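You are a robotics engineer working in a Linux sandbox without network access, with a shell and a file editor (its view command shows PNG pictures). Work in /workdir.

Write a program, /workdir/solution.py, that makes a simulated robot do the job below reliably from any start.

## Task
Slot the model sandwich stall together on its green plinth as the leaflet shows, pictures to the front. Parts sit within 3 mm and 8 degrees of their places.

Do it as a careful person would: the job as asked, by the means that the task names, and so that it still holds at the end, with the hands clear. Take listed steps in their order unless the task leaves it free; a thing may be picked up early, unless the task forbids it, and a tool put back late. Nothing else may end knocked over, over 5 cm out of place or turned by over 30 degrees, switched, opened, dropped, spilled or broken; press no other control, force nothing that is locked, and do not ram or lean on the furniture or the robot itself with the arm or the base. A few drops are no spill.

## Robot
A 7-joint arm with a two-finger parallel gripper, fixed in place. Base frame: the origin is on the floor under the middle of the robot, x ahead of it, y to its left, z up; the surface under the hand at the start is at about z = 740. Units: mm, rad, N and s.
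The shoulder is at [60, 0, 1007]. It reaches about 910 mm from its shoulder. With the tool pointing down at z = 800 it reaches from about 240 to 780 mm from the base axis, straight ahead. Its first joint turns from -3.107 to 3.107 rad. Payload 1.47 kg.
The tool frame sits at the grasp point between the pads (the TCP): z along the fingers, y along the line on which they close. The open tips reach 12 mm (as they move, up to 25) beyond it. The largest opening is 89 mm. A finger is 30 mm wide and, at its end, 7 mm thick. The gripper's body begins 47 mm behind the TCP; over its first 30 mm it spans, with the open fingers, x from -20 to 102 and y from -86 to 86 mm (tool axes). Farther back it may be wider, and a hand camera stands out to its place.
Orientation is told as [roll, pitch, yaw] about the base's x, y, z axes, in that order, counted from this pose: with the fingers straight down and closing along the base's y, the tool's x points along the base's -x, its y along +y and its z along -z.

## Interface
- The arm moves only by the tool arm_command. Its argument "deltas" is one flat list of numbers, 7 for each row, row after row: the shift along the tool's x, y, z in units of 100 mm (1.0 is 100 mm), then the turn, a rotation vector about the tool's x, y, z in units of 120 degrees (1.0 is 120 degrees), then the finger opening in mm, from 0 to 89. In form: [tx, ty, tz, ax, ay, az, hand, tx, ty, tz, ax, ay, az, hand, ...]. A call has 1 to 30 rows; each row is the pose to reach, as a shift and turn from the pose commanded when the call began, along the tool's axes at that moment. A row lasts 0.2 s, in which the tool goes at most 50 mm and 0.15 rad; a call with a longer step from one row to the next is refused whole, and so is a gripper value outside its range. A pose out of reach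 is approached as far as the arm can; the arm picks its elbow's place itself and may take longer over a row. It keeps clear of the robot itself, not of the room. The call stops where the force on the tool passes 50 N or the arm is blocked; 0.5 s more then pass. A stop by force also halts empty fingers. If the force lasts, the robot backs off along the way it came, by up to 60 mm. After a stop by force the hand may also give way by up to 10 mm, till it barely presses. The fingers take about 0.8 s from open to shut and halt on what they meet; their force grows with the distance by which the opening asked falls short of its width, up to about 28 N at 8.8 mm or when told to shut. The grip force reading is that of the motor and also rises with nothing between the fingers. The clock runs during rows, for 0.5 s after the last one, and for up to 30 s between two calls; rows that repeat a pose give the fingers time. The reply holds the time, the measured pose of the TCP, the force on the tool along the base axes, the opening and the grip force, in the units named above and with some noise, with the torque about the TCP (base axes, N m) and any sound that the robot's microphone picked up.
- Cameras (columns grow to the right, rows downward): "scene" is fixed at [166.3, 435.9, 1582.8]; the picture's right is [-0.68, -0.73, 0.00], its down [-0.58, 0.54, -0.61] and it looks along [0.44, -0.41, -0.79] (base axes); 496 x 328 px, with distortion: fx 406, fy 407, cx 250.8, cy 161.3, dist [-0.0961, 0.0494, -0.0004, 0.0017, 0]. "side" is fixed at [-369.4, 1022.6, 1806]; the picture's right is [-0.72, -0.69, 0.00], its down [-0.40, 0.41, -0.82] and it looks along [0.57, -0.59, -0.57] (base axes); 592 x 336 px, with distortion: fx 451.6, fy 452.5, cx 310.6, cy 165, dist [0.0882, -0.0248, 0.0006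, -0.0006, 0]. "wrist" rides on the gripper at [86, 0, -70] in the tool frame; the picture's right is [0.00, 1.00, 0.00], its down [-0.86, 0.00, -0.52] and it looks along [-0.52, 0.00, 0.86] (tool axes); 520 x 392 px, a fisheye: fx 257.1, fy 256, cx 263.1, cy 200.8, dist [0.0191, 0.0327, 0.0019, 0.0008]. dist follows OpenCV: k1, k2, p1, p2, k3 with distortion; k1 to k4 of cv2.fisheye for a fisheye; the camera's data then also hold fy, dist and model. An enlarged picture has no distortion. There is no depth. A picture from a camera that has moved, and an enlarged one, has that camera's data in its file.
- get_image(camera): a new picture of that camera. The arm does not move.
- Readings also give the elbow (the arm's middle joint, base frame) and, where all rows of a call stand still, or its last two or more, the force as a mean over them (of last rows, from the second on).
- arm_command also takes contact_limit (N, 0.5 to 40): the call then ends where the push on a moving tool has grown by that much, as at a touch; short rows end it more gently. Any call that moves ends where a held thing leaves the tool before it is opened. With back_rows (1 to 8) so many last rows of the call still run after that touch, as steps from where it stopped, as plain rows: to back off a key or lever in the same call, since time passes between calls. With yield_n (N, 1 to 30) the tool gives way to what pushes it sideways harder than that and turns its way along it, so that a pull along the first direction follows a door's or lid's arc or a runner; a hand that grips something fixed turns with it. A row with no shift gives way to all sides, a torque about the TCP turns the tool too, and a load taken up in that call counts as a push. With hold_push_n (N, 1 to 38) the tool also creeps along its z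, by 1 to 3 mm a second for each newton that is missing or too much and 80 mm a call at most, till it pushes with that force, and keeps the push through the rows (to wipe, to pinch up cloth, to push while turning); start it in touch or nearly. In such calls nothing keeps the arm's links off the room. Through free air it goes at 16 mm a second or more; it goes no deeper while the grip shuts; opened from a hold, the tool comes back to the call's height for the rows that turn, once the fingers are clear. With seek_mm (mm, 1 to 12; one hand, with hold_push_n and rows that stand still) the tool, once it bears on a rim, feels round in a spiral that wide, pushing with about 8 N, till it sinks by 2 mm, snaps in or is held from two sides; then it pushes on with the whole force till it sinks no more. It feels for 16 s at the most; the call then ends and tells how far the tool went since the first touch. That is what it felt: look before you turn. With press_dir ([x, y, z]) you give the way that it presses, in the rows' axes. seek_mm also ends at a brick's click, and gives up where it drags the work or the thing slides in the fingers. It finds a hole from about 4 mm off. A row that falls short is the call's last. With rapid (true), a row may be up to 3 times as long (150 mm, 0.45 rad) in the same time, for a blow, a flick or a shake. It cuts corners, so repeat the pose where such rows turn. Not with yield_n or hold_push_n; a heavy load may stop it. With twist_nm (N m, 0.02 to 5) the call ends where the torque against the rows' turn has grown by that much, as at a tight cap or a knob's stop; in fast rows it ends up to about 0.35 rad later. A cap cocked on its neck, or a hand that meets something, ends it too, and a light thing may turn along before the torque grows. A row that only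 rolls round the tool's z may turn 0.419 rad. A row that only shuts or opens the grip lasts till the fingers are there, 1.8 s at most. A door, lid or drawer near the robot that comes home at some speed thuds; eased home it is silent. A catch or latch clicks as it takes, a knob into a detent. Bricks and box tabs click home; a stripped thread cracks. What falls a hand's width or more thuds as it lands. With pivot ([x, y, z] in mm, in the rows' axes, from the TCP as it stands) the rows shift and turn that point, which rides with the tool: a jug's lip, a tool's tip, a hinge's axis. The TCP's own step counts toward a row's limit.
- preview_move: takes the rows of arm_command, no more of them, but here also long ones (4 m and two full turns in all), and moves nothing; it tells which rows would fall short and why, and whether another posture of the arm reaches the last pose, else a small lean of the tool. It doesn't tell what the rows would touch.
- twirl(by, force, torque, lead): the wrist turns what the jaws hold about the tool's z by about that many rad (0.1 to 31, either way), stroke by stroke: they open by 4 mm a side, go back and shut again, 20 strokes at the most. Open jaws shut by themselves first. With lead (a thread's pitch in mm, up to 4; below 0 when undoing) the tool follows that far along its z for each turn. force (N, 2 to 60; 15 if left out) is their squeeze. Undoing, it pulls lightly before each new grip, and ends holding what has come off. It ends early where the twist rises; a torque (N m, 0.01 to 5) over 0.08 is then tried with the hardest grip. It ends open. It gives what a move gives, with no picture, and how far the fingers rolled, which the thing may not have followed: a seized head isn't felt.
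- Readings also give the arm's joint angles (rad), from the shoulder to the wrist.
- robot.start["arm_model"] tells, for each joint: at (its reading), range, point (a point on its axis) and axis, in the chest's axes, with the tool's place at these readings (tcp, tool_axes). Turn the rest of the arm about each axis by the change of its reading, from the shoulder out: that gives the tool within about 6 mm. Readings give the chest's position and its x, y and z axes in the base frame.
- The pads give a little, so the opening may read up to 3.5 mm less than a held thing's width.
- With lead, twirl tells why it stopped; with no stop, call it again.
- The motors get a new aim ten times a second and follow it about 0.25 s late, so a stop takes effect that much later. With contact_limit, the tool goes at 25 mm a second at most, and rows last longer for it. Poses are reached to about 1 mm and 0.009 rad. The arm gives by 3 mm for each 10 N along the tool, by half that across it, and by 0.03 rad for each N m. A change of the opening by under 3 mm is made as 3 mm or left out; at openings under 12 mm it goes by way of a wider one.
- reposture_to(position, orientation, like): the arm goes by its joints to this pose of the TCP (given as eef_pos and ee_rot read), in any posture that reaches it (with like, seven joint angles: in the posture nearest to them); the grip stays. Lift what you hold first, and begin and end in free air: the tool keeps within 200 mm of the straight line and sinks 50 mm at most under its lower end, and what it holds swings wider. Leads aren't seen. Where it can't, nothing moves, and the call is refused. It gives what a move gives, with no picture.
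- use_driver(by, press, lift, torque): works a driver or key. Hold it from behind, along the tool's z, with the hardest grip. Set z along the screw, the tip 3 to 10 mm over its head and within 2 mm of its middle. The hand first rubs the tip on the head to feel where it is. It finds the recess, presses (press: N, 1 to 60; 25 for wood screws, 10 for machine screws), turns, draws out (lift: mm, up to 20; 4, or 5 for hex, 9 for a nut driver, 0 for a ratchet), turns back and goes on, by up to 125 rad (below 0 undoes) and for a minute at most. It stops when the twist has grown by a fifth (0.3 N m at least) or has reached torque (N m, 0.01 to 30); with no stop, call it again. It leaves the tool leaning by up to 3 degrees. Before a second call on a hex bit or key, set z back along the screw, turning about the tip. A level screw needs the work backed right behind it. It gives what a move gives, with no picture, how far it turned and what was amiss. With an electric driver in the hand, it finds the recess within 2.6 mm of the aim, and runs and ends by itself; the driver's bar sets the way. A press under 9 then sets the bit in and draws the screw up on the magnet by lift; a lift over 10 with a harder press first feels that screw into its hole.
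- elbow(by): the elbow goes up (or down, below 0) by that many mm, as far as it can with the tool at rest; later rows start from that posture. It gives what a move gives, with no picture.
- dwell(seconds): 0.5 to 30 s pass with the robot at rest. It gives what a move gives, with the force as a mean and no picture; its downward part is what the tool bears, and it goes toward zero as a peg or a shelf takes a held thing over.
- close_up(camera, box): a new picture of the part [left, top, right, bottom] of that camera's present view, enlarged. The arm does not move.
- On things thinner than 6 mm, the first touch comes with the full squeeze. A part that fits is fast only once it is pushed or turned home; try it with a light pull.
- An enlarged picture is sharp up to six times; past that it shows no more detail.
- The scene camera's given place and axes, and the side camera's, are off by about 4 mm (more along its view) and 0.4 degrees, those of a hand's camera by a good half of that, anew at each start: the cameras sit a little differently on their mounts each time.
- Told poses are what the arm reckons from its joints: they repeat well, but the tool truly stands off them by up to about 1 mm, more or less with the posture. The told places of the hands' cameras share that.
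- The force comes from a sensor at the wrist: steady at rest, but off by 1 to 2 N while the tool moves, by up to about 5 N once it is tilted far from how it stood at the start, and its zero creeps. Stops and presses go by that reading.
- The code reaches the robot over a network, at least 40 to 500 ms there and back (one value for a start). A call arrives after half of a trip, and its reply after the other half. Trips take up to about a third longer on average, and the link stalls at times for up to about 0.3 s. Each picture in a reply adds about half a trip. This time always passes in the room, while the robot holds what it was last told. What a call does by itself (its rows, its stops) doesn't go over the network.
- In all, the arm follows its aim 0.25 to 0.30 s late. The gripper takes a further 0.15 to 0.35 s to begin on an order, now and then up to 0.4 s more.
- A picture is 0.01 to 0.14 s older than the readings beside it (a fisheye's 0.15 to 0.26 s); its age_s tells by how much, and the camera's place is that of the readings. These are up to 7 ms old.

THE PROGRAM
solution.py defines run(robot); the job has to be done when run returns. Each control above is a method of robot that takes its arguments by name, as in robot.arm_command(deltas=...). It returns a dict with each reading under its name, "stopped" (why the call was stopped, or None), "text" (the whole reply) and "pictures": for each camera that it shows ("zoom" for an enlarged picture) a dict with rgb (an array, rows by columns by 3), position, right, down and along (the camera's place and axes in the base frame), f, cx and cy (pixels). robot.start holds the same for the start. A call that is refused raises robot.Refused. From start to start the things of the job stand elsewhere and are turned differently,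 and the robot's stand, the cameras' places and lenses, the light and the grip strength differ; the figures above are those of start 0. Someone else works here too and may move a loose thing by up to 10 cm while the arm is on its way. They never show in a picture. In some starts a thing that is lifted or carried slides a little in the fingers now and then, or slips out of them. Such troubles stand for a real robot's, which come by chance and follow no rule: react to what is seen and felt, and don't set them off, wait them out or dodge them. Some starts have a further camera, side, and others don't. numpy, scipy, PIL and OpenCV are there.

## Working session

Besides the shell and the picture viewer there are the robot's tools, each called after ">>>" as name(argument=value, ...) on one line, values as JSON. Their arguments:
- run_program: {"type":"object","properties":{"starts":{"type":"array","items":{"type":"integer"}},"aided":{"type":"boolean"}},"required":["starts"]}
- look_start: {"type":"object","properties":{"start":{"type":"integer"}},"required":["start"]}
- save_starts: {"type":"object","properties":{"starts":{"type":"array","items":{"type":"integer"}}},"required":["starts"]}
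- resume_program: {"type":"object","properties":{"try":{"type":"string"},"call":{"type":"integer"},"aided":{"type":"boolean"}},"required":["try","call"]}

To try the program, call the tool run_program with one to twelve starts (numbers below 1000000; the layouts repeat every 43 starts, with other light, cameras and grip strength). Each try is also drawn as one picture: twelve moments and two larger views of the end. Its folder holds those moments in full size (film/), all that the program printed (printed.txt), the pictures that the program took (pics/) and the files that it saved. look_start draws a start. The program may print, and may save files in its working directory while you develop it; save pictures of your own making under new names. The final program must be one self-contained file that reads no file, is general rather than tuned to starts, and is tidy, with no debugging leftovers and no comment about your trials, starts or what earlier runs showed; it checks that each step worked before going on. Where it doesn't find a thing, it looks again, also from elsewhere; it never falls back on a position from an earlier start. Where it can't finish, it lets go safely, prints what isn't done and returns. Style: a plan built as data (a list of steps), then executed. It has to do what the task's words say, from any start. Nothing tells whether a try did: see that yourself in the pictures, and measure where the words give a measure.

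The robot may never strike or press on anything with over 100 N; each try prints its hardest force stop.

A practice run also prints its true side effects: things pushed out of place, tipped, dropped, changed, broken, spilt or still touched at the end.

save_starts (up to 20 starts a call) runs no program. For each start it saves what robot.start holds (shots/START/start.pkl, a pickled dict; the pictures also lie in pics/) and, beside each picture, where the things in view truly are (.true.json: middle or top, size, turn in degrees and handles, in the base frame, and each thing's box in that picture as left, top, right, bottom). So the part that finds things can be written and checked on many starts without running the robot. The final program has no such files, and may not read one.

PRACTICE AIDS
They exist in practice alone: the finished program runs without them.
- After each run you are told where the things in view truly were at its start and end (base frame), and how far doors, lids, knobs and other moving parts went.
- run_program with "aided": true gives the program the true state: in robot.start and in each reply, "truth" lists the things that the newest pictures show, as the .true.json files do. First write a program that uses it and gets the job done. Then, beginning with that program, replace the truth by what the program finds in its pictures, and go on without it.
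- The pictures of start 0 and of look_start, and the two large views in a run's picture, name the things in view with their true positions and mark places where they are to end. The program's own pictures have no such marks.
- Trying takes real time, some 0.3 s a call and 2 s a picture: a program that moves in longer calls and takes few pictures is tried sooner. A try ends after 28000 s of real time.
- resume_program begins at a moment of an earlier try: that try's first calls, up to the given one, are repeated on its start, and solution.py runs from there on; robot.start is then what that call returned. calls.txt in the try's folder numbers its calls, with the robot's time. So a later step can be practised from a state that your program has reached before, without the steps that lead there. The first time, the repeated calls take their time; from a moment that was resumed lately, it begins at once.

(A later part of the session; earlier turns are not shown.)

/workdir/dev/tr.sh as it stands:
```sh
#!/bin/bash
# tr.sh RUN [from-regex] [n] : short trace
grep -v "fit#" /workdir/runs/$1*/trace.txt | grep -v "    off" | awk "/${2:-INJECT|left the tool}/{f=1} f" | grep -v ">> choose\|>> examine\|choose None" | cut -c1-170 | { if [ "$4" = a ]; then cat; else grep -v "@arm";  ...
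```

>>> run_program(starts=[2,4,10,16], aided=true)

```text
start 2: the program ran to its end; ended at 444 s after 112 calls; force stops 0; side effects: none; picture: runs/025_start2/film.png
truly, at the start (base frame, mm): stall back wall middle [685.0, 265.0, 788.0], turned -90.0 degrees; stall side wall middle [600.0, 305.0, 791.0], turned -90.0 degrees; stall side wall middle [685.0, -175.0, 791.0], turned -90.0 degrees; dotted stall panel middle [600.0, -135.0, 770.0], turned -90.0 degrees; model chalkboard middle [515.0, -80.0, 771.0], turned -90.0 degrees; dark tree half middle [685.0, -100.0, 787.0], turned -90.0 degrees; stall counter middle [680.0, -10.0, 769.0], turned -90.0 degrees; striped stall roof middle [679.0, 117.0, 774.0], turned -90.0 degrees; stall sign middle [515.0, 265.0, 767.0], turned -90.0 degrees; pale tree half middle [600.0, 225.0, 780.0], turned -90.0 degrees; model table middle [515.0, -130.0, 764.0], turned -90.0 degrees; model parasol middle [515.0, -188.0, 783.0], turned -90.0 degrees; blue napkin middle [594.0, -408.0, 764.0], its own corners [[649.0, -351.0, 779.0], [585.0, -361.0, 753.0], [542.0, -510.0, 773.0], [672.0, -435.0, 754.0]], 25% lying open; stall plinth middle [550.0, 65.0, 764.0], turned -90.0 degrees
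truly, at the end (base frame, mm): stall back wall middle [646.0, 260.0, 757.0], turned -90.0 degrees; stall side wall middle [602.0, 305.0, 791.0], turned -90.0 degrees; stall side wall middle [685.0, -175.0, 791.0], turned -90.0 degrees; dotted stall panel middle [600.0, -135.0, 770.0], turned -90.0 degrees; model chalkboard middle [516.0, -79.0, 771.0], turned -90.0 degrees; dark tree half middle [686.0, -100.0, 787.0], turned -90.0 degrees; stall counter middle [681.0, -10.0, 769.0], turned -90.0 degrees; striped stall roof middle [680.0, 117.0, 774.0], turned -90.0 degrees; stall sign middle [517.0, 266.0, 767.0], turned -90.0 degrees; pale tree half middle [601.0, 226.0, 780.0], turned -90.0 degrees; model table middle [515.0, -129.0, 764.0], turned -90.0 degrees; model parasol middle [516.0, -188.0, 782.0], turned -90.0 degrees; stall plinth middle [551.0, 65.0, 764.0], turned -90.0 degrees; stall parts board middle [596.0, 65.0, 756.0], turned -90.0 degrees; stall leaflet middle [861.0, 67.0, 873.0], turned -93.0 degrees
Trouble: the arm stopped on its way (dropped for practice).
Trouble: the fingers did not close on the back wall.
Trouble: the fingers did not close on the back wall.
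Trouble: the fingers did not close on the back wall.
Trouble: there is no way to hold the back wall.
Trouble: there is no way to hold the back wall.
FAILED back wall
calls 112 time 443.8 pics 30 cpu 152

start 4: the program ran to its end; ended at 478 s after 243 calls; force stops 0; side effects: none; picture: runs/025_start4/film.png
truly, at the start (base frame, mm): stall back wall middle [685.0, 215.0, 788.0], turned -90.0 degrees; stall side wall middle [600.0, 255.0, 791.0], turned -90.0 degrees; stall side wall middle [685.0, -225.0, 791.0], turned -90.0 degrees; dotted stall panel middle [600.0, -185.0, 770.0], turned -90.0 degrees; model chalkboard middle [515.0, -130.0, 771.0], turned -90.0 degrees; dark tree half middle [685.0, -150.0, 787.0], turned -90.0 degrees; stall counter middle [680.0, -60.0, 769.0], turned -90.0 degrees; striped stall roof middle [679.0, 67.0, 774.0], turned -90.0 degrees; stall sign middle [515.0, 215.0, 767.0], turned -90.0 degrees; pale tree half middle [600.0, 175.0, 780.0], turned -90.0 degrees; model table middle [515.0, -180.0, 764.0], turned -90.0 degrees; model parasol middle [515.0, -238.0, 783.0], turned -90.0 degrees
truly, at the end (base frame, mm): stall back wall middle [601.0, 20.0, 804.0], turned -96.0 degrees; stall side wall middle [580.0, 71.0, 807.0], turned -6.0 degrees; stall side wall middle [685.0, -225.0, 791.0], turned -90.0 degrees; dotted stall panel middle [600.0, -185.0, 770.0], turned -90.0 degrees; model chalkboard middle [514.0, -131.0, 771.0], turned -90.0 degrees; dark tree half middle [685.0, -150.0, 787.0], turned -90.0 degrees; stall counter middle [680.0, -60.0, 769.0], turned -90.0 degrees; striped stall roof middle [680.0, 65.0, 774.0], turned -93.0 degrees; stall sign middle [515.0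, 215.0, 767.0], turned -90.0 degrees; pale tree half middle [600.0, 175.0, 780.0], turned -90.0 degrees; model table middle [515.0, -180.0, 764.0], turned -90.0 degrees; model parasol middle [516.0, -239.0, 782.0], turned -90.0 degrees; stall plinth middle [550.0, -15.0, 764.0], turned -96.0 degrees; stall parts board middle [595.0, 15.0, 756.0], turned -90.0 degrees; stall leaflet middle [871.0, -22.0, 873.0], turned -89.0 degrees
Trouble: the arm stopped on its way (dropped for practice).
Trouble: the arm stopped on its way (dropped for practice).
Trouble: there is no place to put the left wall down.
Trouble: the left wall does not go in.
Trouble: there is no way to the left wall's place.
Trouble: the left wall does not sit at its place.
calls 243 time 477.6 pics 73 cpu 98

start 10: the program ran to its end; ended at 673 s after 279 calls; force stops 0; side effects: none; picture: runs/025_start10/film.png
truly, at the start (base frame, mm): stall back wall middle [735.0, 265.0, 788.0], turned -90.0 degrees; stall side wall middle [650.0, 305.0, 791.0], turned -90.0 degrees; stall side wall middle [735.0, -175.0, 791.0], turned -90.0 degrees; dotted stall panel middle [650.0, -135.0, 770.0], turned -90.0 degrees; model chalkboard middle [565.0, -80.0, 771.0], turned -90.0 degrees; dark tree half middle [735.0, -100.0, 787.0], turned -90.0 degrees; stall counter middle [730.0, -10.0, 769.0], turned -90.0 degrees; striped stall roof middle [729.0, 117.0, 774.0], turned -90.0 degrees; stall sign middle [565.0, 265.0, 767.0], turned -90.0 degrees; pale tree half middle [650.0, 225.0, 780.0], turned -90.0 degrees; model table middle [565.0, -130.0, 764.0], turned -90.0 degrees; model parasol middle [565.0, -188.0, 783.0], turned -90.0 degrees; stall plinth middle [600.0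, 65.0, 764.0], turned -90.0 degrees
truly, at the end (base frame, mm): stall back wall middle [411.0, -37.0, 788.0], turned 90.0 degrees; stall side wall middle [650.0, 305.0, 791.0], turned -90.0 degrees; stall side wall middle [735.0, -175.0, 791.0], turned -90.0 degrees; dotted stall panel middle [650.0, -135.0, 770.0], turned -90.0 degrees; model chalkboard middle [565.0, -80.0, 771.0], turned -90.0 degrees; dark tree half middle [735.0, -100.0, 787.0], turned -90.0 degrees; stall counter middle [730.0, -10.0, 769.0], turned -90.0 degrees; striped stall roof middle [729.0, 117.0, 774.0], turned -90.0 degrees; stall sign middle [565.0, 265.0, 767.0], turned -90.0 degrees; pale tree half middle [650.0, 225.0, 780.0], turned -90.0 degrees; model table middle [565.0, -130.0, 764.0], turned -90.0 degrees; model parasol middle [565.0, -187.0, 783.0], turned -90.0 degrees; stall plinth middle [602.0, 65.0, 764.0], turned -91.0 degrees; stall parts board middle [645.0, 65.0, 756.0], turned -90.0 degrees; stall leaflet middle [903.0, 46.0, 873.0], turned -90.0 degrees
Trouble: the arm stopped on its way (dropped for practice).
Trouble: the arm stopped on its way (stopped in row 18: the held thing left the tool; the commanded pose is now the measured one).
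Trouble: the back wall is not where it was.
Trouble: the arm stopped on its way (stopped in row 4: the held thing left the tool; the commanded pose is now the measured one).
Trouble: the back wall is not where it was.
Trouble: there is no way to hold the back wall.
FAILED back wall
calls 279 time 672.5 pics 73 cpu 128

start 16: the program ran to its end; ended at 1335 s after 473 calls; force stops 1, the hardest at 56 N; side effects: none; picture: runs/025_start16/film.png
truly, at the start (base frame, mm): stall back wall middle [685.0, 215.0, 788.0], turned -90.0 degrees; stall side wall middle [600.0, 255.0, 791.0], turned -90.0 degrees; stall side wall middle [685.0, -225.0, 791.0], turned -90.0 degrees; dotted stall panel middle [600.0, -185.0, 770.0], turned -90.0 degrees; model chalkboard middle [515.0, -130.0, 771.0], turned -90.0 degrees; dark tree half middle [685.0, -150.0, 787.0], turned -90.0 degrees; stall counter middle [680.0, -60.0, 769.0], turned -90.0 degrees; striped stall roof middle [679.0, 67.0, 774.0], turned -90.0 degrees; stall sign middle [515.0, 215.0, 767.0], turned -90.0 degrees; pale tree half middle [600.0, 175.0, 780.0], turned -90.0 degrees; model table middle [515.0, -180.0, 764.0], turned -90.0 degrees; model parasol middle [515.0, -238.0, 783.0], turned -90.0 degrees; stall plinth middle [550.0, 15.0, 764.0], turned -90.0 degrees; stall parts board middle [595.0, 15.0, 756.0], turned -90.0 degrees
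truly, at the end (base frame, mm): stall back wall middle [335.0, 155.0, 741.0], turned -50.0 degrees; stall side wall middle [600.0, 255.0, 791.0], turned -90.0 degrees; stall side wall middle [685.0, -225.0, 791.0], turned -90.0 degrees; dotted stall panel middle [600.0, -185.0, 770.0], turned -90.0 degrees; model chalkboard middle [515.0, -130.0, 771.0], turned -90.0 degrees; dark tree half middle [685.0, -150.0, 787.0], turned -90.0 degrees; stall counter middle [680.0, -60.0, 769.0], turned -90.0 degrees; striped stall roof middle [679.0, 67.0, 774.0], turned -90.0 degrees; stall sign middle [515.0, 215.0, 767.0], turned -90.0 degrees; pale tree half middle [600.0, 175.0, 780.0], turned -90.0 degrees; model table middle [515.0, -180.0, 764.0], turned -90.0 degrees; model parasol middle [515.0, -238.0, 783.0], turned -90.0 degrees; stall plinth middle [550.0, 15.0, 764.0], turned -90.0 degrees; stall parts board middle [595.0, 15.0, 756.0], turned -90.0 degrees; stall leaflet middle [857.0, -32.0, 873.0], turned -92.0 degrees
Trouble: the arm stopped on its way (dropped for practice).
Trouble: the back wall is not where it was.
Trouble: there is no way to hold the back wall.
Trouble: the arm stopped on its way (stopped in row 9: the held thing left the tool; the commanded pose is now the measured one).
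Trouble: the back wall is not where it was.
Trouble: the arm stopped on its way (stopped in row 8: the force on the tool passed its limit at 56 N (the readings are from after the stop); the commanded pose is now the measured one).
FAILED back wall
calls 473 time 1334.5 pics 129 cpu 264
```

```bash
cd /workdir; dev/tr.sh 025_start2 INJECT 70 a
```

```text
[32 86] INJECT DROP back wall [630.25 174.55 880.11]
[33 88] @arm 4 [630.7 177.  923.9] [  0.1  -2.4 -86.7] F [0.3 0.5 0. ] g 0.0 18.9  
[33 88] PRINT Trouble: the arm stopped on its way (dropped for practice).
[33 88] >> recover
[34 90] @arm 5 [630.7 177.  923.9] [  0.1  -2.4 -86.7] F [ 0.2  0.3 -0.1] g 0.0 19.6  
[35 93] @arm 8 cont=10 [630.8 177.3 953.7] [  0.1  -2.4 -86.7] F [ 0.3  0.2 -0.2] g 0.0 20.0  
[35 93] >> find back wall
[36 95] @arm 7 [ 630.9  174.4 1004. ] [ -0.1   0.  -90. ] F [0.3 0.  0.3] g 0.0 19.8  
[38 104] @arm 7 [647.2 274.3 928.2] [  0.2 -12.1 -90.2] F [0.1 0.3 0. ] g 0.0 19.8  
[40 111] @arm 23 [657.3 248.  928.2] [ -0.2 -12.  135.2] F [ 0.4 -0.5  0.2] g 0.0 19.3  
[41 111]     PATTERN back wall 12 [0.02 0.89]
[41 111]     PATTERN back wall 13 [0.02 0.88]
[42 111] << examine (array([646.45, 258.65, 757.03]), True) cpu 4.8
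[42 111] << find (array([644.38, 258.62, 757.81]), 91, []) cpu 9.9
[42 111] << choose (array([ 42.99,  26.58,  37.  , -84.92,  35.18, -35.18]), 74) cpu 1.1
[42 111] >> pick back wall
[43 124] @arm 30 [639.  188.3 828.9] [  0.2  45.  -89.6] F [ 0.7 -1.7 -0.4] g 86.4 0.0  
[44 126] @arm 4 [640.1 187.1 812.2] [  0.8  45.2 -89.3] F [ 0.4 -1.6  0. ] g 86.4 0.0  
[46 129] @arm 6 cont=5 [640.  213.4 786.4] [  0.1  44.9 -89.7] F [ 0.6 -1.5 -0.2] g 86.4 0.1  
[47 131] @arm 3 cont=5 [640.3 215.7 783.6] [ -0.2  45.4 -89.9] F [ 0.8 -1.7 -0.2] g 86.4 0.1  
[48 133] @arm 10 cont=2 [640.4 215.5 776.3] [ -0.1  45.4 -89.8] F [ 0.3 -1.5  0.8] g 86.4 0.2 stopped in row 8: the force on the tool changed by as much a 
[49 135] @arm 3 [639.5 214.1 778.3] [ -0.2  45.4 -89.9] F [ 0.5 -1.5 -0.3] g 86.4 0.2  
[50 141] @arm 4 [638.7 213.9 779.2] [ -0.4  45.5 -89.9] F [-2.6 -2.3  2.2] g 76.8 24.0  
[50 141] PRINT Trouble: the fingers did not close on the back wall.
[50 141] >> recover
[51 143] @arm 5 [638.7 213.9 779.2] [ -0.4  45.5 -89.9] F [-2.4 -2.1  2.2] g 76.8 24.3  
[52 145] @arm 4 [639.8 213.5 778.1] [  0.   45.  -89.7] F [ 0.2 -1.8 -0.2] g 86.7 0.2  
[53 148] @arm 8 cont=10 [639.8 214.  807.6] [  0.   45.  -89.7] F [ 0.6 -1.4 -0.2] g 86.7 0.1  
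[53 148] >> find back wall
[53 148] << examine (array([684.9 , 264.11, 755.53]), False) cpu 13.2
[54 185] @arm 30 [629.4 220.9 812.6] [ -27.4   27.  -132.6] F [ 0.4 -1.  -0.2] g 86.7 0.0  
[55 192] @arm 30 [627.4 230.3 844.5] [-26.2  -7.9 176. ] F [ 0.4 -1.1  0.1] g 86.7 0.1  
[56 196] @arm 18 [620.1 265.3 972.9] [ -0.5 -19.6  90.2] F [ 0.5 -0.9 -0.1] g 86.7 0.1  
[58 210] @arm 24 [640.5 272.8 930. ] [   1.9   -8.1 -109.3] F [ 0.   0.5 -0.6] g 86.7 0.1  
[59 211] @arm 5 [644.3 272.9 928.7] [  0.  -11.8 -90.4] F [ 0.   0.4 -0.3] g 86.7 0.0  
[61 218] @arm 23 [654.6 247.9 928.2] [  0.2 -11.9 135.2] F [ 0.4 -0.2 -0.1] g 86.7 0.0  
[62 218]     PATTERN back wall 17 [0.02 0.9 ]
[62 218]     PATTERN back wall 18 [0.02 0.89]
[63 218] << examine (array([644.  , 258.  , 757.03]), True) cpu 4.6
[63 218] << find (array([644.92, 258.96, 758.3 ]), 91, []) cpu 53.7
[63 218] << choose (array([ 42.99,  26.58,  37.  , -84.92,  35.18, -35.18]), 74) cpu 1.0
[63 218] >> pick back wall
[64 232] @arm 30 [639.5 188.3 829.3] [  1.8  44.5 -89. ] F [ 0.8 -1.3  0.1] g 86.7 0.0  
[65 233] @arm 3 [638.  188.5 813. ] [  0.8  44.6 -89.7] F [ 0.5 -1.5 -0.3] g 86.7 0.1  
[67 237] @arm 5 cont=5 [639.8 213.1 787.1] [  0.4  45.  -90. ] F [ 0.4 -1.4 -0.3] g 86.7 0.1  
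[68 238] @arm 3 cont=5 [639.9 216.3 783.1] [ -0.2  44.8 -90.4] F [ 0.4 -1.6 -0.1] g 86.7 0.1  
[69 241] @arm 10 cont=2 [639.2 216.6 776.1] [ -0.1  44.7 -90.4] F [ 0.2 -1.6  0.6] g 86.7 0.0 stopped in row 7: the force on the tool changed by as much a 
[70 242] @arm 3 [639.4 214.3 778.2] [ -0.2  44.7 -90.4] F [ 0.7 -1.3 -0.4] g 86.7 0.1  
[71 249] @arm 4 [638.9 214.1 778.9] [ -0.4  44.7 -90.5] F [-2.2 -3.2  2.7] g 76.8 23.7  
[71 249] PRINT Trouble: the fingers did not close on the back wall.
[71 249] >> recover
[72 251] @arm 5 [638.9 214.1 778.9] [ -0.3  44.7 -90.5] F [-2.4 -3.1  2.3] g 76.8 24.5  
[73 253] @arm 4 [638.8 214.1 778.9] [ -0.2  44.7 -90.5] F [ 0.5 -1.6 -0.1] g 86.7 0.0  
[74 256] @arm 8 cont=10 [640.  214.3 807.6] [ -0.2  44.7 -90.5] F [ 0.6 -1.3 -0.3] g 86.7 0.1  
[74 256] >> find back wall
[74 256] << examine (array([684.9 , 264.11, 755.53]), False) cpu 13.1
[75 285] @arm 30 [637.4 203.2 817.5] [ -25.    30.7 -128.6] F [ 0.6 -1.3  0.2] g 86.7 0.1  
[76 292] @arm 30 [641.9 184.6 848.8] [ -29.2   -2.6 -175.9] F [ 0.4 -1.   0. ] g 86.7 0.1  
[77 296] @arm 17 [644.  174.2 989.2] [ -0.5 -19.7  90.3] F [ 0.5 -0.9  0.2] g 86.7 0.0  
[79 308] @arm 24 [644.9 263.4 932.5] [   1.4   -8.6 -109.3] F [-0.4  0.1 -0.2] g 86.7 0.1  
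[80 310] @arm 5 [644.8 274.3 927.9] [  0.2 -12.  -90.5] F [-0.3  0.6 -0.1] g 86.7 0.0  
[82 317] @arm 23 [655.6 249.7 927.9] [ -0.2 -12.1 135. ] F [ 0.  -0.4  0.1] g 86.7 0.0  
[83 317]     PATTERN back wall 22 [0.02 0.89]
[83 317]     PATTERN back wall 23 [0.02 0.89]
[84 317] << examine (array([644.39, 259.41, 757.03]), True) cpu 4.4
[84 317] << find (array([645.17, 259.  , 757.88]), 91, []) cpu 31.6
[84 317] << choose (array([ 42.99,  26.58,  37.  , -84.92,  35.18, -35.18]), 74) cpu 1.1
[84 317] >> pick back wall
[85 330] @arm 30 [638.5 189.2 828.8] [ -0.6  45.  -91.5] F [ 0.5 -1.8 -0.1] g 86.7 0.0  
[86 332] @arm 4 [639.5 187.6 812.4] [  0.7  45.5 -90. ] F [ 0.3 -1.7 -0.1] g 86.7 0.1  
```

```bash
cd /workdir; dev/tr.sh 025_start4 INJECT 120
```

```text
[30 70] INJECT DROP back wall [619.18  87.83 846.65]
[31 72] PRINT Trouble: the arm stopped on its way (dropped for practice).
[31 72] >> recover
[33 76] >> find back wall
[41 99]     PATTERN back wall 12 [0.02 0.52]
[41 99]     PATTERN back wall 13 [0.02 0.93]
[41 99]     PATTERN back wall 14 [0.02 0.84]
[41 99] << examine (array([623.38, 127.74, 756.82]), True) cpu 14.8
[41 99] << find (array([619.71, 126.9 , 785.97]), 56, []) cpu 20.1
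[41 99] << choose (array([ 12.05,   0.  ,  76.74,   0.  , -10.  ,   0.  ]), 3) cpu 0.4
[41 99] >> pick back wall
[48 127] >> seat back wall
[51 139]    TRUTH back wall* true[585.  54. 829.] y-90.0 t0 err[ 0.1  0.6 -0.5]
[52 139]    TRUTH back wall* true[585.  54. 829.] y-90.0 t0 err[-0.1  0.3 -0.6]
[56 148]    let go: off [-0.66  0.23 -0.   -0.01 -0.02  0.34]
[58 152] >> check back wall
[60 152] << choose (array([-0.,  0., 80.,  0., -0.,  0.]), 3) cpu 0.2
[60 152] >> pick left wall
[66 167] >> seat left wall
[67 172] INJECT DROP left wall [595.69 210.57 874.35]
[68 174] PRINT Trouble: the arm stopped on its way (dropped for practice).
[68 174] >> recover
[70 178] >> find left wall
[72 180]    TRUTH right wall true[561. 243. 757.] y-108.0 t90 err[ 124.1 -468.2   33.3]
[74 186]    TRUTH right wall true[561. 243. 757.] y-108.0 t90 err[ 124.1 -468.2   33.3]
[74 186]     PATTERN left wall 21 [0.26 0.85]
[74 186]     PATTERN left wall 22 [0.25 0.81]
[75 186] << examine (array([600.  , 254.75, 755.32]), True) cpu 4.6
[75 186] << find (array([560.73, 243.15, 757.76]), 90, []) cpu 4.6
[75 186] << choose (array([  0.  , -31.76,  41.17,  40.58,  40.58, -83.21]), 42) cpu 0.8
[75 186] >> pick left wall
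[84 212] >> put_down 
[84 212] PRINT Trouble: there is no place to put the left wall down.
[84 212] >> recover
[86 243] >> seat left wall
[90 263]    TRUTH left wall* true[567. 114. 833.] y0.0 t0 err[-0.3  0.6 -0.9]
[91 263]    TRUTH left wall* true[567. 114. 833.] y0.0 t1 err[ 0.1  0.2 -1.1]
[95 269]    TRUTH left wall* true[572. 101. 827.] y0.0 t0 err[-0.1 -0.6 -0.4]
[96 269]    TRUTH left wall* true[572. 101. 827.] y0.0 t0 err[-0.4 -0.1 -0. ]
[101 276]    TRUTH back wall true[595.  49. 805.] y-91.0 t1 err[-0.2  3.7 -1.7]; left wall* true[571.  99. 826.] y0.0 t1 err[-0.3 -0.1 -0.6]
[102 276]    TRUTH left wall* true[571.  99. 826.] y0.0 t1 err[-0.3 -0.4 -0.6]
[107 284]    TRUTH back wall true[596.  47. 804.] y-91.0 t1 err[-0.8  3.4 -0.7]; left wall* true[572.  97. 817.] y-1.0 t1 err[ 0.3 -0.3 -0.1]
[108 284]    TRUTH left wall* true[572.  97. 817.] y-1.0 t1 err[ 0.3 -0.3 -0.1]
[115 293]    TRUTH back wall true[597.  44. 804.] y-92.0 t1 err[-1.4  3.2 -0.7]; left wall* true[573.  94. 817.] y-1.0 t0 err[ 0.2 -0.5 -0.1]
[116 293]    TRUTH left wall* true[573.  94. 817.] y-1.0 t0 err[ 0.1 -0.5 -0.6]
[121 300]    TRUTH left wall* true[574.  92. 817.] y-1.0 t0 err[-0.2 -0.6 -0.5]
[122 300]    TRUTH left wall* true[574.  92. 817.] y-1.0 t0 err[-0.3 -0.8 -0.2]
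[128 308]    TRUTH left wall* true[575.  89. 817.] y-2.0 t0 err[-1.  -0.4 -0.6]
[129 308]    TRUTH left wall* true[575.  89. 817.] y-2.0 t0 err[-0.4  0.  -0.2]
[134 314]    TRUTH back wall true[597.  35. 804.] y-93.0 t1 err[-0.5  4.2 -0.7]; left wall* true[575.  86. 817.] y-2.0 t0 err[ 0.3 -0.2  0.2]
[135 314]    TRUTH back wall true[597.  35. 804.] y-93.0 t1 err[-0.5  4.2 -0.7]; left wall* true[575.  86. 817.] y-2.0 t0 err[-0.3 -0.6 -0.5]
[140 321]    TRUTH back wall true[598.  35. 804.] y-93.0 t3 err[-1.5  4.2 -0.7]; left wall* true[575.  86. 817.] y-2.0 t0 err[-0.3 -0.1 -0.4]
[141 321]    TRUTH left wall* true[575.  86. 817.] y-2.0 t0 err[ 0.1  0.3 -0.4]
[146 328]    TRUTH back wall true[598.  33. 804.] y-93.0 t2 err[-1.2  3.4 -0.7]; left wall* true[576.  84. 817.] y-3.0 t0 err[-0.3  0.1 -0.2]
[147 328]    TRUTH left wall* true[576.  84. 817.] y-3.0 t0 err[-0.6  0.1  0.1]
[152 335]    TRUTH back wall true[598.  30. 804.] y-94.0 t2 err[-1.5  3.7 -0.7]; left wall* true[576.  81. 817.] y-3.0 t0 err[-0.4  0.2 -0.3]
[153 335]    TRUTH left wall* true[576.  81. 817.] y-3.0 t0 err[-0.2  0.2 -0.4]
[160 344]    TRUTH back wall true[599.  28. 804.] y-94.0 t2 err[-2.1  2.8 -0.7]; left wall* true[577.  79. 817.] y-4.0 t1 err[-0.6 -0.2 -0.7]
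[161 344]    TRUTH left wall* true[577.  79. 817.] y-4.0 t1 err[-0.4 -0.5 -0.4]
[169 355]    TRUTH left wall* true[577.  76. 817.] y-4.0 t0 err[-0.4  0.3 -0.1]
[170 355]    TRUTH left wall* true[577.  77. 817.] y-4.0 t0 err[-0.7 -0.8 -0.2]
[171 358] PRINT Trouble: the left wall does not go in.
[171 358] >> recover
[173 362] >> seat left wall
[173 362] PRINT Trouble: there is no way to the left wall's place.
[173 362] >> recover
[175 367] >> seat left wall
[178 379]    TRUTH left wall* true[575.  87. 832.] y-5.0 t0 err[-0.5 -0.1 -0.8]
[179 379]    TRUTH left wall* true[575.  87. 831.] y-5.0 t0 err[-0.5  0.   0. ]
[185 389]    TRUTH left wall* true[577.  74. 817.] y-5.0 t0 err[ 0.1 -0.  -0.6]
[186 389]    TRUTH left wall* true[577.  74. 817.] y-5.0 t0 err[ 0.3  0.1 -0.4]
[190 394]    TRUTH left wall* true[578.  72. 817.] y-4.0 t0 err[-0.2 -0.1 -0.2]
[191 394]    TRUTH left wall* true[578.  72. 817.] y-4.0 t0 err[-0.8 -0.3 -0.1]
[198 404]    TRUTH back wall true[600.  20. 805.] y-96.0 t3 err[-2.8  1.3 -1.7]; left wall* true[579.  71. 817.] y-5.0 t0 err[-0.8 -0.   0.2]
[199 404]    TRUTH left wall* true[579.  71. 817.] y-5.0 t0 err[-0.2  0.2 -0.1]
[205 412]    TRUTH left wall* true[579.  71. 815.] y-5.0 t2 err[-0.  -0.1 -0.1]
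[206 412]    TRUTH left wall* true[579.  71. 815.] y-5.0 t2 err[ 0.4 -0.2 -0.3]
[211 419]    TRUTH left wall* true[579.  70. 814.] y-5.0 t2 err[ 0.9  0.6 -0.6]
[212 419]    TRUTH back wall true[600.  19. 805.] y-96.0 t3 err[-2.5  1.8 -1.7]; left wall* true[579.  70. 814.] y-5.0 t2 err[-0.3  0.6  0. ]
[216 425]    TRUTH left wall* true[579.  71. 809.] y-6.0 t2 err[-0.3  0.3  0.3]
[217 425]    TRUTH left wall* true[579.  71. 809.] y-6.0 t2 err[ 0.3  0.3 -0. ]
[221 430]    TRUTH back wall true[599.  19. 806.] y-96.0 t3 err[-1.5  2.  -2.7]; left wall* true[579.  70. 812.] y-5.0 t1 err[-0.5  0.2 -0.8]
[222 430]    TRUTH back wall true[599.  19. 806.] y-96.0 t4 err[-1.8  1.8 -2.7]; left wall* true[579.  70. 812.] y-5.0 t1 err[-0.6 -0.2 -0.5]
[227 439]    let go: off [ 0.35 -2.4   0.38  0.01 -0.12 -0.13]
[229 444] >> check left wall
[230 444]    TRUTH back wall true[601.  20. 804.] y-96.0 t4 err[-3.8  0.8 -0.7]
[231 444]    TRUTH back wall true[601.  20. 804.] y-96.0 t4 err[-3.8  0.8 -0.7]
[233 450]    TRUTH back wall true[601.  20. 804.] y-96.0 t4 err[-3.8  0.8 -0.7]
[235 455]    TRUTH back wall true[601.  20. 804.] y-96.0 t4 err[-3.8  0.8 -0.7]
[235 455] PRINT Trouble: the left wall does not sit at its place.
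[235 455] >> recover
[238 462] >> find left wall
[240 464]    TRUTH back wall true[601.  20. 804.] y-96.0 t4 err[-3.8  0.8 -0.7]; right wall true[580.  71. 807.] y-6.0 t3 err[ 105.1 -296.2  -16.7]
[242 470]    TRUTH back wall true[601.  20. 804.] y-96.0 t4 err[-3.8  0.8 -0.7]; right wall true[580.  71. 807.] y-6.0 t3 err[ 105.1 -296.2  -16.7]
[242 470]     PATTERN left wall 71 [0.26 0.47]
[242 470]     PATTERN left wall 72 [0.14 0.01]
[242 470] << examine (array([577.14,  73.5 , 771.32]), True) cpu 4.4
[242 470] << find (array([579.41,  71.4 , 807.07]), 3, []) cpu 4.4
[243 478] PRINT calls 243 time 477.6 pics 73 cpu 98
```

```bash
cd /workdir; dev/tr.sh 025_start10 INJECT 200 a | grep -v "PATTERN\|TRUTH.*right" | cut -c1-150 | awk '/>> find/{f=1} /<< find/{f=0} !(f&&/@arm/)' | head -100
```

```text
[33 80] INJECT DROP back wall [634.96 104.21 829.64]
[34 82] @arm 4 [634.7 101.3 873.9] [ -0.1  10.3 -89.9] F [-0.1  0.   0.3] g 0.0 21.6  
[34 82] PRINT Trouble: the arm stopped on its way (dropped for practice).
[34 82] >> recover
[35 84] @arm 5 [634.7 101.3 873.9] [ -0.1  10.3 -89.9] F [ 0.  -0.1  0. ] g 0.0 21.8  
[36 86] @arm 8 cont=10 [635.  101.6 903.7] [ -0.1  10.3 -89.9] F [-0.1 -0.2  0. ] g 0.0 20.9  
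[36 86] >> find back wall
[43 101] << examine (array([582.86, 100.21, 773.61]), True) cpu 5.4
[43 101] << find (array([584.51,  99.15, 773.69]), 90, []) cpu 10.5
[43 101] << choose (array([ -42.99,   26.58,   37.  ,   41.77, -100.84, -100.84]), 74) cpu 0.9
[43 101] >> pick back wall
[44 111] @arm 20 [579.9 170.9 828.2] [-1.2 44.8 88.8] F [-0.1  0.6  0.7] g 86.6 0.1  
[46 114] @arm 5 cont=5 [579.9 144.8 804.7] [ 0.4 45.1 89.8] F [-0.2  0.5  0.6] g 86.6 0.1  
[47 115] @arm 3 cont=5 [580.3 141.6 800.8] [-0.1 44.8 89.9] F [-0.1  0.5  0.4] g 86.6 0.0  
[48 118] @arm 11 cont=2 [580.8 142.1 792.6] [-0.2 44.8 89.9] F [-0.5  0.   0.9] g 86.6 0.0 stopped in row 8: the force on the tool changed by as much 
[49 119] @arm 3 [580.9 143.6 794.2] [-0.1 44.8 90. ] F [-0.2  0.2  0.3] g 86.6 0.1  
[50 121] @arm 4 [580.1 144.8 795.8] [-0.1 44.7 90. ] F [-2.9  0.8  3.1] g 74.0 27.7  
[51 123] @arm 8 cont=12 [579.9 143.8 818.8] [ 0.  44.7 90. ] F [-0.1  0.3  0.1] g 74.0 27.3  
[51 123] >> put_down 
[52 130] @arm 29 [404.4  93.8 858.1] [  0.  -45.1  89.9] F [ 0.1 -0.4  0. ] g 74.0 27.8  
[53 132] @arm 3 [404.1  93.1 846.1] [ -0.4 -45.2  90.3] F [-0.1 -0.2  0.2] g 74.0 27.1  
[54 132]    TRUTH back wall* true[410. 114. 798.] y-21.0 t91 err[-1.4  0.5  1.9]
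[55 132]    TRUTH back wall* true[410. 114. 799.] y-20.0 t91 err[-0.7  0.3  1.5]
[56 134] @arm 3 cont=3 [404.4  93.  843.7] [  0.6 -45.3  89.6] F [ 0.3 -0.3  0.3] g 74.0 27.5  
[57 135] @arm 3 cont=3 [403.4  92.4 842.6] [  0.6 -45.3  89.6] F [ 0.1 -0.4  0.3] g 74.0 27.3  
[58 137] @arm 11 cont=2 [403.4  92.9 835.5] [  0.5 -45.3  89.6] F [ 0.4 -0.4  0.9] g 74.0 27.7 stopped in row 5: the force on the tool changed by as m
[58 137]    let go: off [-0.75 -0.02  0.   -0.04  0.11 -0.05]
[59 139] @arm 4 [403.4  92.9 835.5] [  0.5 -45.3  89.6] F [ 0.1 -0.3  0.2] g 85.8 0.1  
[60 142] @arm 8 cont=6 [403.1  64.3 864. ] [  0.5 -45.3  89.6] F [ 0.2 -0.6  0.3] g 85.8 0.1  
[61 148] @arm 29 [402.6  77.7 899.9] [  -4.     2.7 -107.4] F [-0.3  0.   0.1] g 85.8 0.0  
[62 150] @arm 5 [408.5  80.5 911.1] [ -0.3   0.2 -90.1] F [-0.2  0.2  0.3] g 85.8 0.0  
[63 150]    TRUTH back wall true[408. 168. 741.] y-90.0 t90 err[  0.5 -53.4  47.1]
[63 150] >> find back wall
[70 165] << examine (array([408.5 , 114.56, 740.11]), True) cpu 13.3
[70 165] << find (array([406.96, 167.26, 742.23]), 90, [(array([224., 245.]), 43)]) cpu 13.3
[70 165] << choose (array([ -42.99,   26.58,   37.  ,   41.77, -100.84, -100.84]), 74) cpu 0.6
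[70 165] >> pick back wall
[71 178] @arm 13 [402.8 239.  797.8] [-0.3 44.7 89.9] F [-0.1  0.4  0.7] g 85.8 0.0  
[73 181] @arm 6 cont=5 [402.4 212.1 772.3] [-0.2 44.8 89.9] F [0.3 0.4 0.3] g 85.8 0.1  
[74 182] @arm 3 cont=5 [402.5 209.3 769.1] [ 0.3 45.1 90.3] F [0.1 0.4 0.4] g 85.8 0.0  
[75 185] @arm 11 cont=2 [402.6 209.9 760.8] [ 0.3 45.1 90.3] F [0.2 0.4 0.9] g 85.8 0.0 stopped in row 8: the force on the tool changed by as much a 
[76 186] @arm 3 [402.8 211.2 762.9] [ 0.3 45.1 90.3] F [0.3 0.5 0.2] g 85.8 0.1  
[77 188] @arm 4 [402.8 212.1 763.9] [ 0.3 44.9 90.3] F [1.2 1.3 2.7] g 74.0 28.3  
[78 190] @arm 8 cont=12 [402.3 211.  786.4] [ 0.3 45.  90.3] F [0.  0.3 0.5] g 74.0 27.1  
[78 190] >> put_down 
[79 198] @arm 30 [404.1 142.9 859.3] [ -0.2 -45.1  90.4] F [ 0.1 -0.5  0.1] g 74.0 27.6  
[80 199] @arm 2 [403.8 143.  858.3] [ -0.2 -45.   89.9] F [ 0.2 -0.3  0.2] g 74.0 27.9  
[81 200] @arm 4 [404.2 143.5 845.6] [ -0.2 -45.   89.9] F [ 0.1 -0.3  0.2] g 74.0 27.2  
[82 200]    TRUTH back wall* true[409. 165. 800.] y-79.0 t90 err[-0.  -0.1  0.1]
[83 200]    TRUTH back wall* true[409. 165. 800.] y-78.0 t90 err[ 0.5 -0.2  0.3]
[84 203] @arm 4 cont=3 [403.5 142.9 841.6] [ -0.2 -45.   90.4] F [ 0.1 -0.2  0.3] g 74.0 27.7  
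[85 204] @arm 3 cont=3 [403.6 142.8 841.6] [  0.4 -45.   89.7] F [ 0.3 -0.3  0.3] g 74.0 27.9  
[86 206] @arm 11 cont=2 [403.7 142.6 834.3] [  0.3 -45.   89.8] F [ 0.2 -0.5  0.7] g 74.0 28.0 stopped in row 6: the force on the tool changed by as m
[86 206]    let go: off [-0.91 -0.01  0.   -0.02 -0.2   0.01]
[87 208] @arm 4 [403.7 142.6 834.3] [  0.3 -45.   89.8] F [ 0.3 -0.3  0.5] g 85.8 0.2  
[88 210] @arm 8 cont=6 [404.1 114.6 862.3] [  0.3 -45.   89.8] F [0.2 0.  0.2] g 85.8 0.1  
[89 217] @arm 30 [401.5 126.9 900.7] [  -4.3    2.3 -107.7] F [0.1 0.2 0. ] g 85.8 0.1  
[90 219] @arm 5 [408.4 130.9 910.6] [  0.    0.6 -90.2] F [0.  0.2 0.2] g 85.8 0.0  
[91 219] << choose (array([-17.,   0.,  60.,  -0., -90.,  -0.]), 3) cpu 0.6
[91 219] >> pick back wall
[92 228] @arm 19 [385.6 165.1 852.5] [   0.1    0.8 -179.9] F [ 2.4  0.2 13.2] g 17.0 9.3  
[93 233] @arm 18 [384.6 163.8 853.2] [ -0.2   0.6 179.8] F [-1.7  0.   5.9] g 17.0 10.2 stopped in row 18: the held thing left the tool; the command 
[93 233] PRINT Trouble: the arm stopped on its way (stopped in row 18: the held thing left the tool; the commanded pose is now the measured one).
[93 233] >> recover
[94 235] @arm 5 [384.8 163.9 853.3] [ -0.3   0.6 179.8] F [-1.3  0.   5.7] g 16.6 9.6  
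[95 236] @arm 4 [385.  164.  853.4] [ -0.3   0.7 179.8] F [-1.   0.1  5.7] g 16.6 8.7  
[96 238] @arm 8 cont=10 [384.5 163.2 880.6] [ -0.3   0.6 179.8] F [-0.2  0.3  0. ] g 11.8 0.1  
[96 238] << choose (array([-17.,   0.,  60.,  -0., -90.,  -0.]), 3) cpu 1.7
[96 238] >> pick back wall
[97 248] @arm 15 [381.  163.  845.1] [  0.1   0.1 179.8] F [0.  0.4 0.2] g 11.8 0.0  
[98 248]    TRUTH back wall true[405. 109. 741.] y89.0 t90 err[ 3.6 54.2 47.7]
[98 248] PRINT Trouble: the back wall is not where it was.
[98 248] >> recover
[99 250] @arm 5 [381.  163.  845.2] [  0.1   0.1 179.8] F [0.  0.5 0.2] g 11.8 0.0  
[100 252] @arm 4 [381.  163.  845.2] [  0.1   0.1 179.8] F [-0.1  0.4  0.1] g 11.8 0.0  
[101 254] @arm 8 cont=10 [381.  163.4 875.7] [  0.1   0.1 179.8] F [0.1 0.3 0.2] g 11.8 0.1  
[101 254] >> find back wall
[108 270] << examine (array([408.62, 164.41, 740.11]), True) cpu 13.0
[108 270] << find (array([404.6 , 108.48, 742.26]), 90, [(array([224., 245.]), 43), (array([222., 283.]), 41)]) cpu 13.0
[108 270] << choose (array([-42.99, -26.58,  37.  ,  84.92, -35.18, -35.18]), 74) cpu 0.7
[108 270] >> pick back wall
[109 284] @arm 11 [399.   36.8 797.2] [ -0.2 -44.8  89. ] F [0.1 0.  0.1] g 85.8 0.1  
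[111 287] @arm 5 cont=5 [398.3  61.7 772.6] [ -0.2 -44.8  89. ] F [ 0.  -0.1  0.4] g 85.8 0.2  
[112 288] @arm 3 cont=5 [399.7  65.7 768.9] [  0.2 -45.2  89.2] F [ 0.1 -0.2  0.3] g 85.8 0.1  
[113 290] @arm 10 cont=2 [399.7  65.4 762.3] [  0.2 -45.1  89.2] F [0.2 0.2 0.3] g 85.8 0.1 stopped in row 6: the force on the tool changed by as much
[114 291] @arm 3 [399.7  64.  764.2] [  0.2 -45.2  89.2] F [ 0.1 -0.2  0.4] g 85.8 0.1  
[115 293] @arm 4 [399.7  64.  764.2] [  0.2 -45.2  89.2] F [ 0.1 -0.3  0.2] g 74.0 28.0  
[116 295] @arm 8 cont=12 [399.6  63.7 788.1] [  0.2 -45.2  89.2] F [ 0.2 -0.3 -0.3] g 74.0 28.0  
[116 295] >> put_down 
[117 303] @arm 30 [403.4 137.2 912.2] [-0.4 44.9 89.7] F [0.  0.7 0. ] g 74.0 27.7  
[118 304] @arm 5 [403.7 136.3 857.3] [-0.3 44.9 89.8] F [0.  0.4 0.3] g 74.0 28.3  
[119 306] @arm 4 [404.1 136.4 844.5] [-0.3 44.9 89.8] F [0.  0.6 0. ] g 74.0 27.7  
[120 306]    TRUTH back wall* true[410. 116. 799.] y8.0 t91 err[-1.  -1.5  1.1]
[121 306]    TRUTH back wall* true[410. 116. 799.] y7.0 t91 err[-1.  -1.1  1.4]
[122 308] @arm 3 cont=3 [403.4 135.6 842.4] [ 0.2 44.5 89.6] F [0.2 0.5 0.3] g 74.0 27.2  
[123 309] @arm 3 cont=3 [403.7 137.4 842.7] [ 0.2 45.2 90.1] F [ 0.2  0.4 -0.1] g 74.0 28.4  
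[124 311] @arm 11 cont=2 [403.6 137.2 834.1] [ 0.3 45.2 90.2] F [-0.1  0.5  0.6] g 74.0 28.1 stopped in row 6: the force on the tool changed by as muc
[124 311]    let go: off [ 0.43 -0.11  0.   -0.19 -0.26  0.33]
[125 314] @arm 4 [403.7 137.2 834.1] [ 0.3 45.2 90.2] F [0.1 0.4 0.1] g 85.8 0.0  
[126 316] @arm 8 cont=6 [403.9 165.9 862.3] [ 0.3 45.2 90.2] F [-0.1  0.5  0.1] g 85.8 0.1  
```

```bash
cd /workdir; dev/tr.sh 025_start16 INJECT 400 | grep -v "PATTERN\|TRUTH.*right" | cut -c1-150 | head -90; grep -B6 "passed its limit" runs/025_start16/trace.txt | cut -c1-170 | head -20
```

```text
[33 88] INJECT DROP back wall [586.68  55.32 844.97]
[34 91] PRINT Trouble: the arm stopped on its way (dropped for practice).
[34 91] >> recover
[36 95] >> find back wall
[43 112] << examine (array([590.48,  95.32, 773.23]), True) cpu 5.4
[43 112] << find (array([592.57,  93.15, 773.27]), 90, []) cpu 11.0
[43 112] << choose (array([ 40.28,  26.78,  37.  ,  36.28, 105.38, 105.38]), 74) cpu 0.8
[43 112] >> pick back wall
[51 137] >> put_down 
[55 148]    TRUTH back wall* true[361. 115. 799.] y-178.0 t91 err[-0.5 -0.   0.4]
[56 148]    TRUTH back wall* true[361. 115. 799.] y-178.0 t91 err[-0.5  0.3  0.6]
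[59 155]    let go: off [0.31 0.01 0.   0.02 0.25 0.07]
[64 172]    TRUTH back wall true[361.  61. 741.] y-90.0 t90 err[ 0.2 54.3 46.7]
[64 172] >> find back wall
[71 189] << examine (array([361.21, 115.27, 739.73]), True) cpu 13.9
[71 189] << find (array([361.72,  61.9 , 741.32]), 90, [(array([177., 239.]), 39)]) cpu 13.9
[71 189] << choose (array([ 40.28,  26.78,  37.  ,  36.28, 105.38, 105.38]), 74) cpu 0.5
[71 189] >> pick back wall
[79 217] >> put_down 
[83 228]    TRUTH back wall* true[361.  64. 800.] y167.0 t91 err[-0.7  0.7 -0. ]
[84 228]    TRUTH back wall* true[361.  64. 800.] y167.0 t91 err[-0.8  0.5  0.7]
[87 235]    let go: off [ 0.38  0.12  0.    0.22 -0.21  0.15]
[92 253]    TRUTH back wall true[361.  12. 741.] y-90.0 t90 err[-0.6 53.5 46.7]
[92 253] >> find back wall
[99 270] << examine (array([360.37,  65.54, 739.73]), True) cpu 13.4
[99 270] << find (array([361.74,  12.06, 741.32]), 90, [(array([177., 239.]), 39)]) cpu 13.4
[99 270] << choose (array([ 40.28,  26.78,  37.  ,  36.28, 105.38, 105.38]), 74) cpu 0.6
[99 270] >> pick back wall
[107 298] >> put_down 
[111 309]    TRUTH back wall* true[361.  16. 801.] y-166.0 t91 err[-0.4 -0.6 -1.2]
[112 309]    TRUTH back wall* true[361.  16. 801.] y-166.0 t91 err[-0.  -1.1 -0.5]
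[115 316]    let go: off [ 0.61  0.04  0.    0.07 -0.08  0.15]
[120 334] << choose (array([ 17.  ,  -0.  ,   1.  , 127.28,   0.  , 127.28]), 3) cpu 0.9
[120 334] >> pick back wall
[122 341]    TRUTH back wall true[365.  70. 741.] y85.0 t90 err[ -4.1 -54.2  46.6]
[122 341] PRINT Trouble: the back wall is not where it was.
[122 341] >> recover
[125 348] >> find back wall
[132 367] << examine (array([360.98,  15.34, 739.73]), True) cpu 13.4
[132 367] << find (array([364.9 ,  69.99, 741.18]), 90, [(array([177., 239.]), 39)]) cpu 13.4
[132 367] << choose (array([-40.28, -26.78,  37.  ,  86.39, -29.75, -29.75]), 74) cpu 0.9
[132 367] >> pick back wall
[140 395] >> put_down 
[144 406]    TRUTH back wall* true[359.  65. 800.] y-117.0 t90 err[ 1.  -0.3 -0.6]
[145 406]    TRUTH back wall* true[359.  65. 800.] y-118.0 t90 err[ 0.6 -0.5 -0.2]
[148 413]    let go: off [-0.99  0.17  0.    0.31  0.14 -0.3 ]
[153 431]    TRUTH back wall true[362. 120. 741.] y-92.0 t90 err[ -2.6 -55.2  46.7]
[153 431] >> find back wall
[160 447] << examine (array([359.38,  64.8 , 739.73]), True) cpu 13.0
[160 447] << find (array([362.36, 119.49, 741.77]), 90, [(array([177., 224.]), 35)]) cpu 13.0
[160 447] << choose (array([ -42.99,   26.58,   37.  ,   41.77, -100.84, -100.84]), 74) cpu 0.7
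[160 447] >> pick back wall
[168 476] >> put_down 
[172 486]    TRUTH back wall* true[360. 116. 801.] y16.0 t90 err[-0.2 -0.2 -0.8]
[173 486]    TRUTH back wall* true[360. 115. 801.] y15.0 t90 err[-0.2  1.2 -1. ]
[176 494]    let go: off [-0.09  0.17  0.    0.3   0.18  0.02]
[181 508]    TRUTH back wall true[361. 168. 741.] y-91.0 t90 err[ -0.5 -53.4  46.7]
[181 508] >> find back wall
[188 525] << examine (array([360.54, 114.6 , 739.73]), True) cpu 12.6
[188 525] << find (array([361.2 , 167.63, 741.63]), 90, [(array([177., 224.]), 35), (array([179., 260.]), 58)]) cpu 12.6
[188 525] << choose (array([ -42.99,   26.58,   37.  ,   41.77, -100.84, -100.84]), 74) cpu 0.5
[188 525] >> pick back wall
[196 553] >> put_down 
[199 562]    TRUTH back wall* true[359. 164. 799.] y-126.0 t89 err[0.3 0.5 0.7]
[200 562]    TRUTH back wall* true[359. 164. 799.] y-126.0 t89 err[0.8 0.6 0.8]
[203 569]    let go: off [-0.3  -0.01  0.   -0.02  0.16 -0.37]
[208 584]    TRUTH back wall true[387. 119. 741.] y120.0 t90 err[-27.   47.1  46.7]
[208 584] >> find back wall
[215 602] << examine (array([360.04, 166.12, 739.73]), True) cpu 12.4
[215 602] << find (array([387.29, 118.94, 741.11]), 90, [(array([177., 224.]), 35), (array([179., 260.]), 58)]) cpu 12.4
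[215 602] << choose (array([ -42.99,  -26.58,   37.  ,  -41.77, -100.84,  100.84]), 74) cpu 1.0
[215 602] >> pick back wall
[224 635] >> put_down 
[228 646]    TRUTH back wall* true[360. 116. 801.] y31.0 t91 err[-0.5 -0.8 -1.2]
[229 646]    TRUTH back wall* true[360. 116. 801.] y32.0 t91 err[-0.6 -0.6 -1.1]
[232 653]    let go: off [ 0.12 -0.14  0.   -0.25 -0.06  0.45]
[236 663] << choose (array([-54.,   0.,  32.,  -0., -90.,  -0.]), 3) cpu 0.9
[236 663] >> pick back wall
[242 678] >> put_down 
[245 683]    TRUTH back wall* true[359. 114. 800.] y-113.0 t90 err[ 0.4  0.3 -0.7]
[246 683]    TRUTH back wall* true[359. 114. 800.] y-113.0 t90 err[ 0.4  0.5 -0.5]
[249 690]    let go: off [-0.8  -0.14  0.   -0.26  0.13 -0.24]
[253 699]    TRUTH back wall true[387.  68. 741.] y120.0 t90 err[-26.6  47.4  46.7]
[253 699] PRINT Trouble: there is no way to hold the back wall.
[253 699] >> recover
[256 706] >> find back wall
[261 714] << examine (array([360.41, 115.4 , 739.73]), True) cpu 4.8
[261 714] << find (array([386.89,  68.35, 740.8 ]), 90, [(array([177., 224.]), 35), (array([179., 260.]), 58), (array([192., 241.]), 39)]) cpu 4.8
[261 714] << choose (array([ -42.99,  -26.58,   37.  ,  -41.77, -100.84,  100.84]), 74) cpu 0.7
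[261 714] >> pick back wall
[467 1288] << choose None cpu 0.1
[467 1288] >> choose 
[467 1288] << choose None cpu 0.3
[467 1288] >> choose 
[467 1288] << choose (array([ -53.42,    0.  ,   27.6 ,   -0.  , -105.  ,   -0.  ]), 3) cpu 23.8
[467 1288] >> pick back wall
[468 1319] @arm 30 [328.6  80.6 854.5] [-25.6 -17.2 -91.4] F [ 0.3 -0.3  0.7] g 12.9 0.0 stopped in row 8: the force on the tool passed its limit at  stops so far: 1, the
[468 1319] PRINT Trouble: the arm stopped on its way (stopped in row 8: the force on the tool passed its limit at 56 N (the readings are from after the stop); the command
```

```bash
cd /workdir; grep -v "fit#\|>> choose" runs/025_start16/trace.txt | awk '/^\[45[0-9] /{f=1} f' | cut -c1-180 | head -50
```

```text
[450 1245] @arm 3 cont=5 [363.2 149.8 767.5] [ -0.4 -38.1 -60.3] F [-0.5  0.   0.3] g 85.9 0.1  
[451 1248] @arm 11 cont=2 [363.4 149.9 760.1] [ -0.3 -38.1 -60.3] F [ 0.2 -0.2  0.4] g 85.9 0.6 stopped in row 8: the force on the tool changed by as much a 
[452 1249] @arm 3 [362.7 151.8 762.2] [ -0.3 -38.1 -60.3] F [-0.1 -0.1  0.3] g 85.9 0.0  
[453 1252] @arm 4 [362.6 152.2 763.5] [  0.  -38.  -60.4] F [0.8 1.3 2.4] g 74.1 27.7  
[454 1254] @arm 8 cont=12 [363.  151.4 785.9] [  0.1 -38.  -60.5] F [ 0.3 -0.1  0.1] g 74.1 27.7  
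[454 1254] >> put_down 
[455 1262] @arm 30 [358.7 111.1 861.5] [ -6.7  43.1 -61.7] F [-0.8 -1.1  0.6] g 74.1 28.4  
[456 1264] @arm 6 [366.8  92.9 854.5] [ -0.6  51.9 -60.6] F [-0.9 -0.9 -0.1] g 74.1 28.0  
[457 1266] @arm 4 [366.5  94.1 841.7] [  0.3  51.9 -60. ] F [-0.9 -0.7  0. ] g 74.1 28.0  
[458 1266]    TRUTH back wall* true[359. 115. 798.] y-146.0 t89 err[1.  0.7 1.7]
[459 1266]    TRUTH back wall* true[359. 115. 798.] y-147.0 t89 err[0.7 0.5 1.5]
[460 1269] @arm 3 cont=3 [366.8  94.1 837.8] [  0.3  51.9 -59.5] F [-1.  -0.9 -0.1] g 74.1 27.9  
[461 1271] @arm 3 cont=3 [366.7  94.1 837.8] [  0.3  51.9 -59.5] F [-0.9 -1.  -0.1] g 74.1 27.8  
[462 1273] @arm 11 cont=2 [366.7  93.8 831.6] [  1.   51.8 -59.4] F [-1.1 -0.7  1.3] g 74.1 27.6 stopped in row 5: the force on the tool changed by as much a 
[462 1273]    let go: off [-1.78  0.12  0.    0.21  0.39  0.06]
[463 1275] @arm 4 [366.8  93.8 831.6] [  0.3  51.9 -60. ] F [-0.8 -0.6  0.5] g 85.9 0.1  
[464 1278] @arm 8 cont=6 [382.2  66.3 856.1] [  0.2  51.9 -60. ] F [-0.6 -0.9  0.3] g 85.9 0.2  
[465 1286] @arm 30 [358.6  57.4 909.8] [ -7.8  -4.  -87.8] F [-0.3 -0.4  0.4] g 85.9 0.1  
[466 1288] @arm 7 [360.6  80.6 910.8] [ -0.1  -0.1 -90.2] F [-0.6 -0.7  0.6] g 85.9 0.0  
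[467 1288] << choose None cpu 0.1
[467 1288] << choose None cpu 0.3
[467 1288] << choose (array([ -53.42,    0.  ,   27.6 ,   -0.  , -105.  ,   -0.  ]), 3) cpu 23.8
[467 1288] >> pick back wall
[468 1319] @arm 30 [328.6  80.6 854.5] [-25.6 -17.2 -91.4] F [ 0.3 -0.3  0.7] g 12.9 0.0 stopped in row 8: the force on the tool passed its limit at  stops so far: 1, the hardest a
[468 1319] PRINT Trouble: the arm stopped on its way (stopped in row 8: the force on the tool passed its limit at 56 N (the readings are from after the stop); the commanded pose is
[468 1319] >> recover
[469 1321] @arm 5 [329.2  80.7 854.6] [-25.3 -17.2 -91.4] F [ 0.  -0.4  0.1] g 13.3 0.0  stops so far: 1, the hardest at 56 N
[470 1323] @arm 4 [329.2  80.7 854.6] [-25.3 -17.2 -91.4] F [ 0.4 -0.6  0.4] g 13.3 0.0  stops so far: 1, the hardest at 56 N
[471 1325] @arm 8 cont=10 [329.2  80.7 884.6] [-25.3 -17.2 -91.5] F [ 0.3 -0.2  0.5] g 13.3 0.0  stops so far: 1, the hardest at 56 N
[471 1325] PRINT FAILED back wall
[472 1333] @arm 30 [ 549.5   14.4 1028.1] [ -0.1  -0.2 -90. ] F [ 0.  -0.4  0.2] g 13.3 0.1  stops so far: 1, the hardest at 56 N
[473 1334] @arm 3 [ 550.5   15.2 1011.8] [ -0.1  -0.2 -90. ] F [-0.5 -0.8  0.4] g 13.3 0.0  stops so far: 1, the hardest at 56 N
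[473 1334] PRINT calls 473 time 1334.5 pics 129 cpu 264
```

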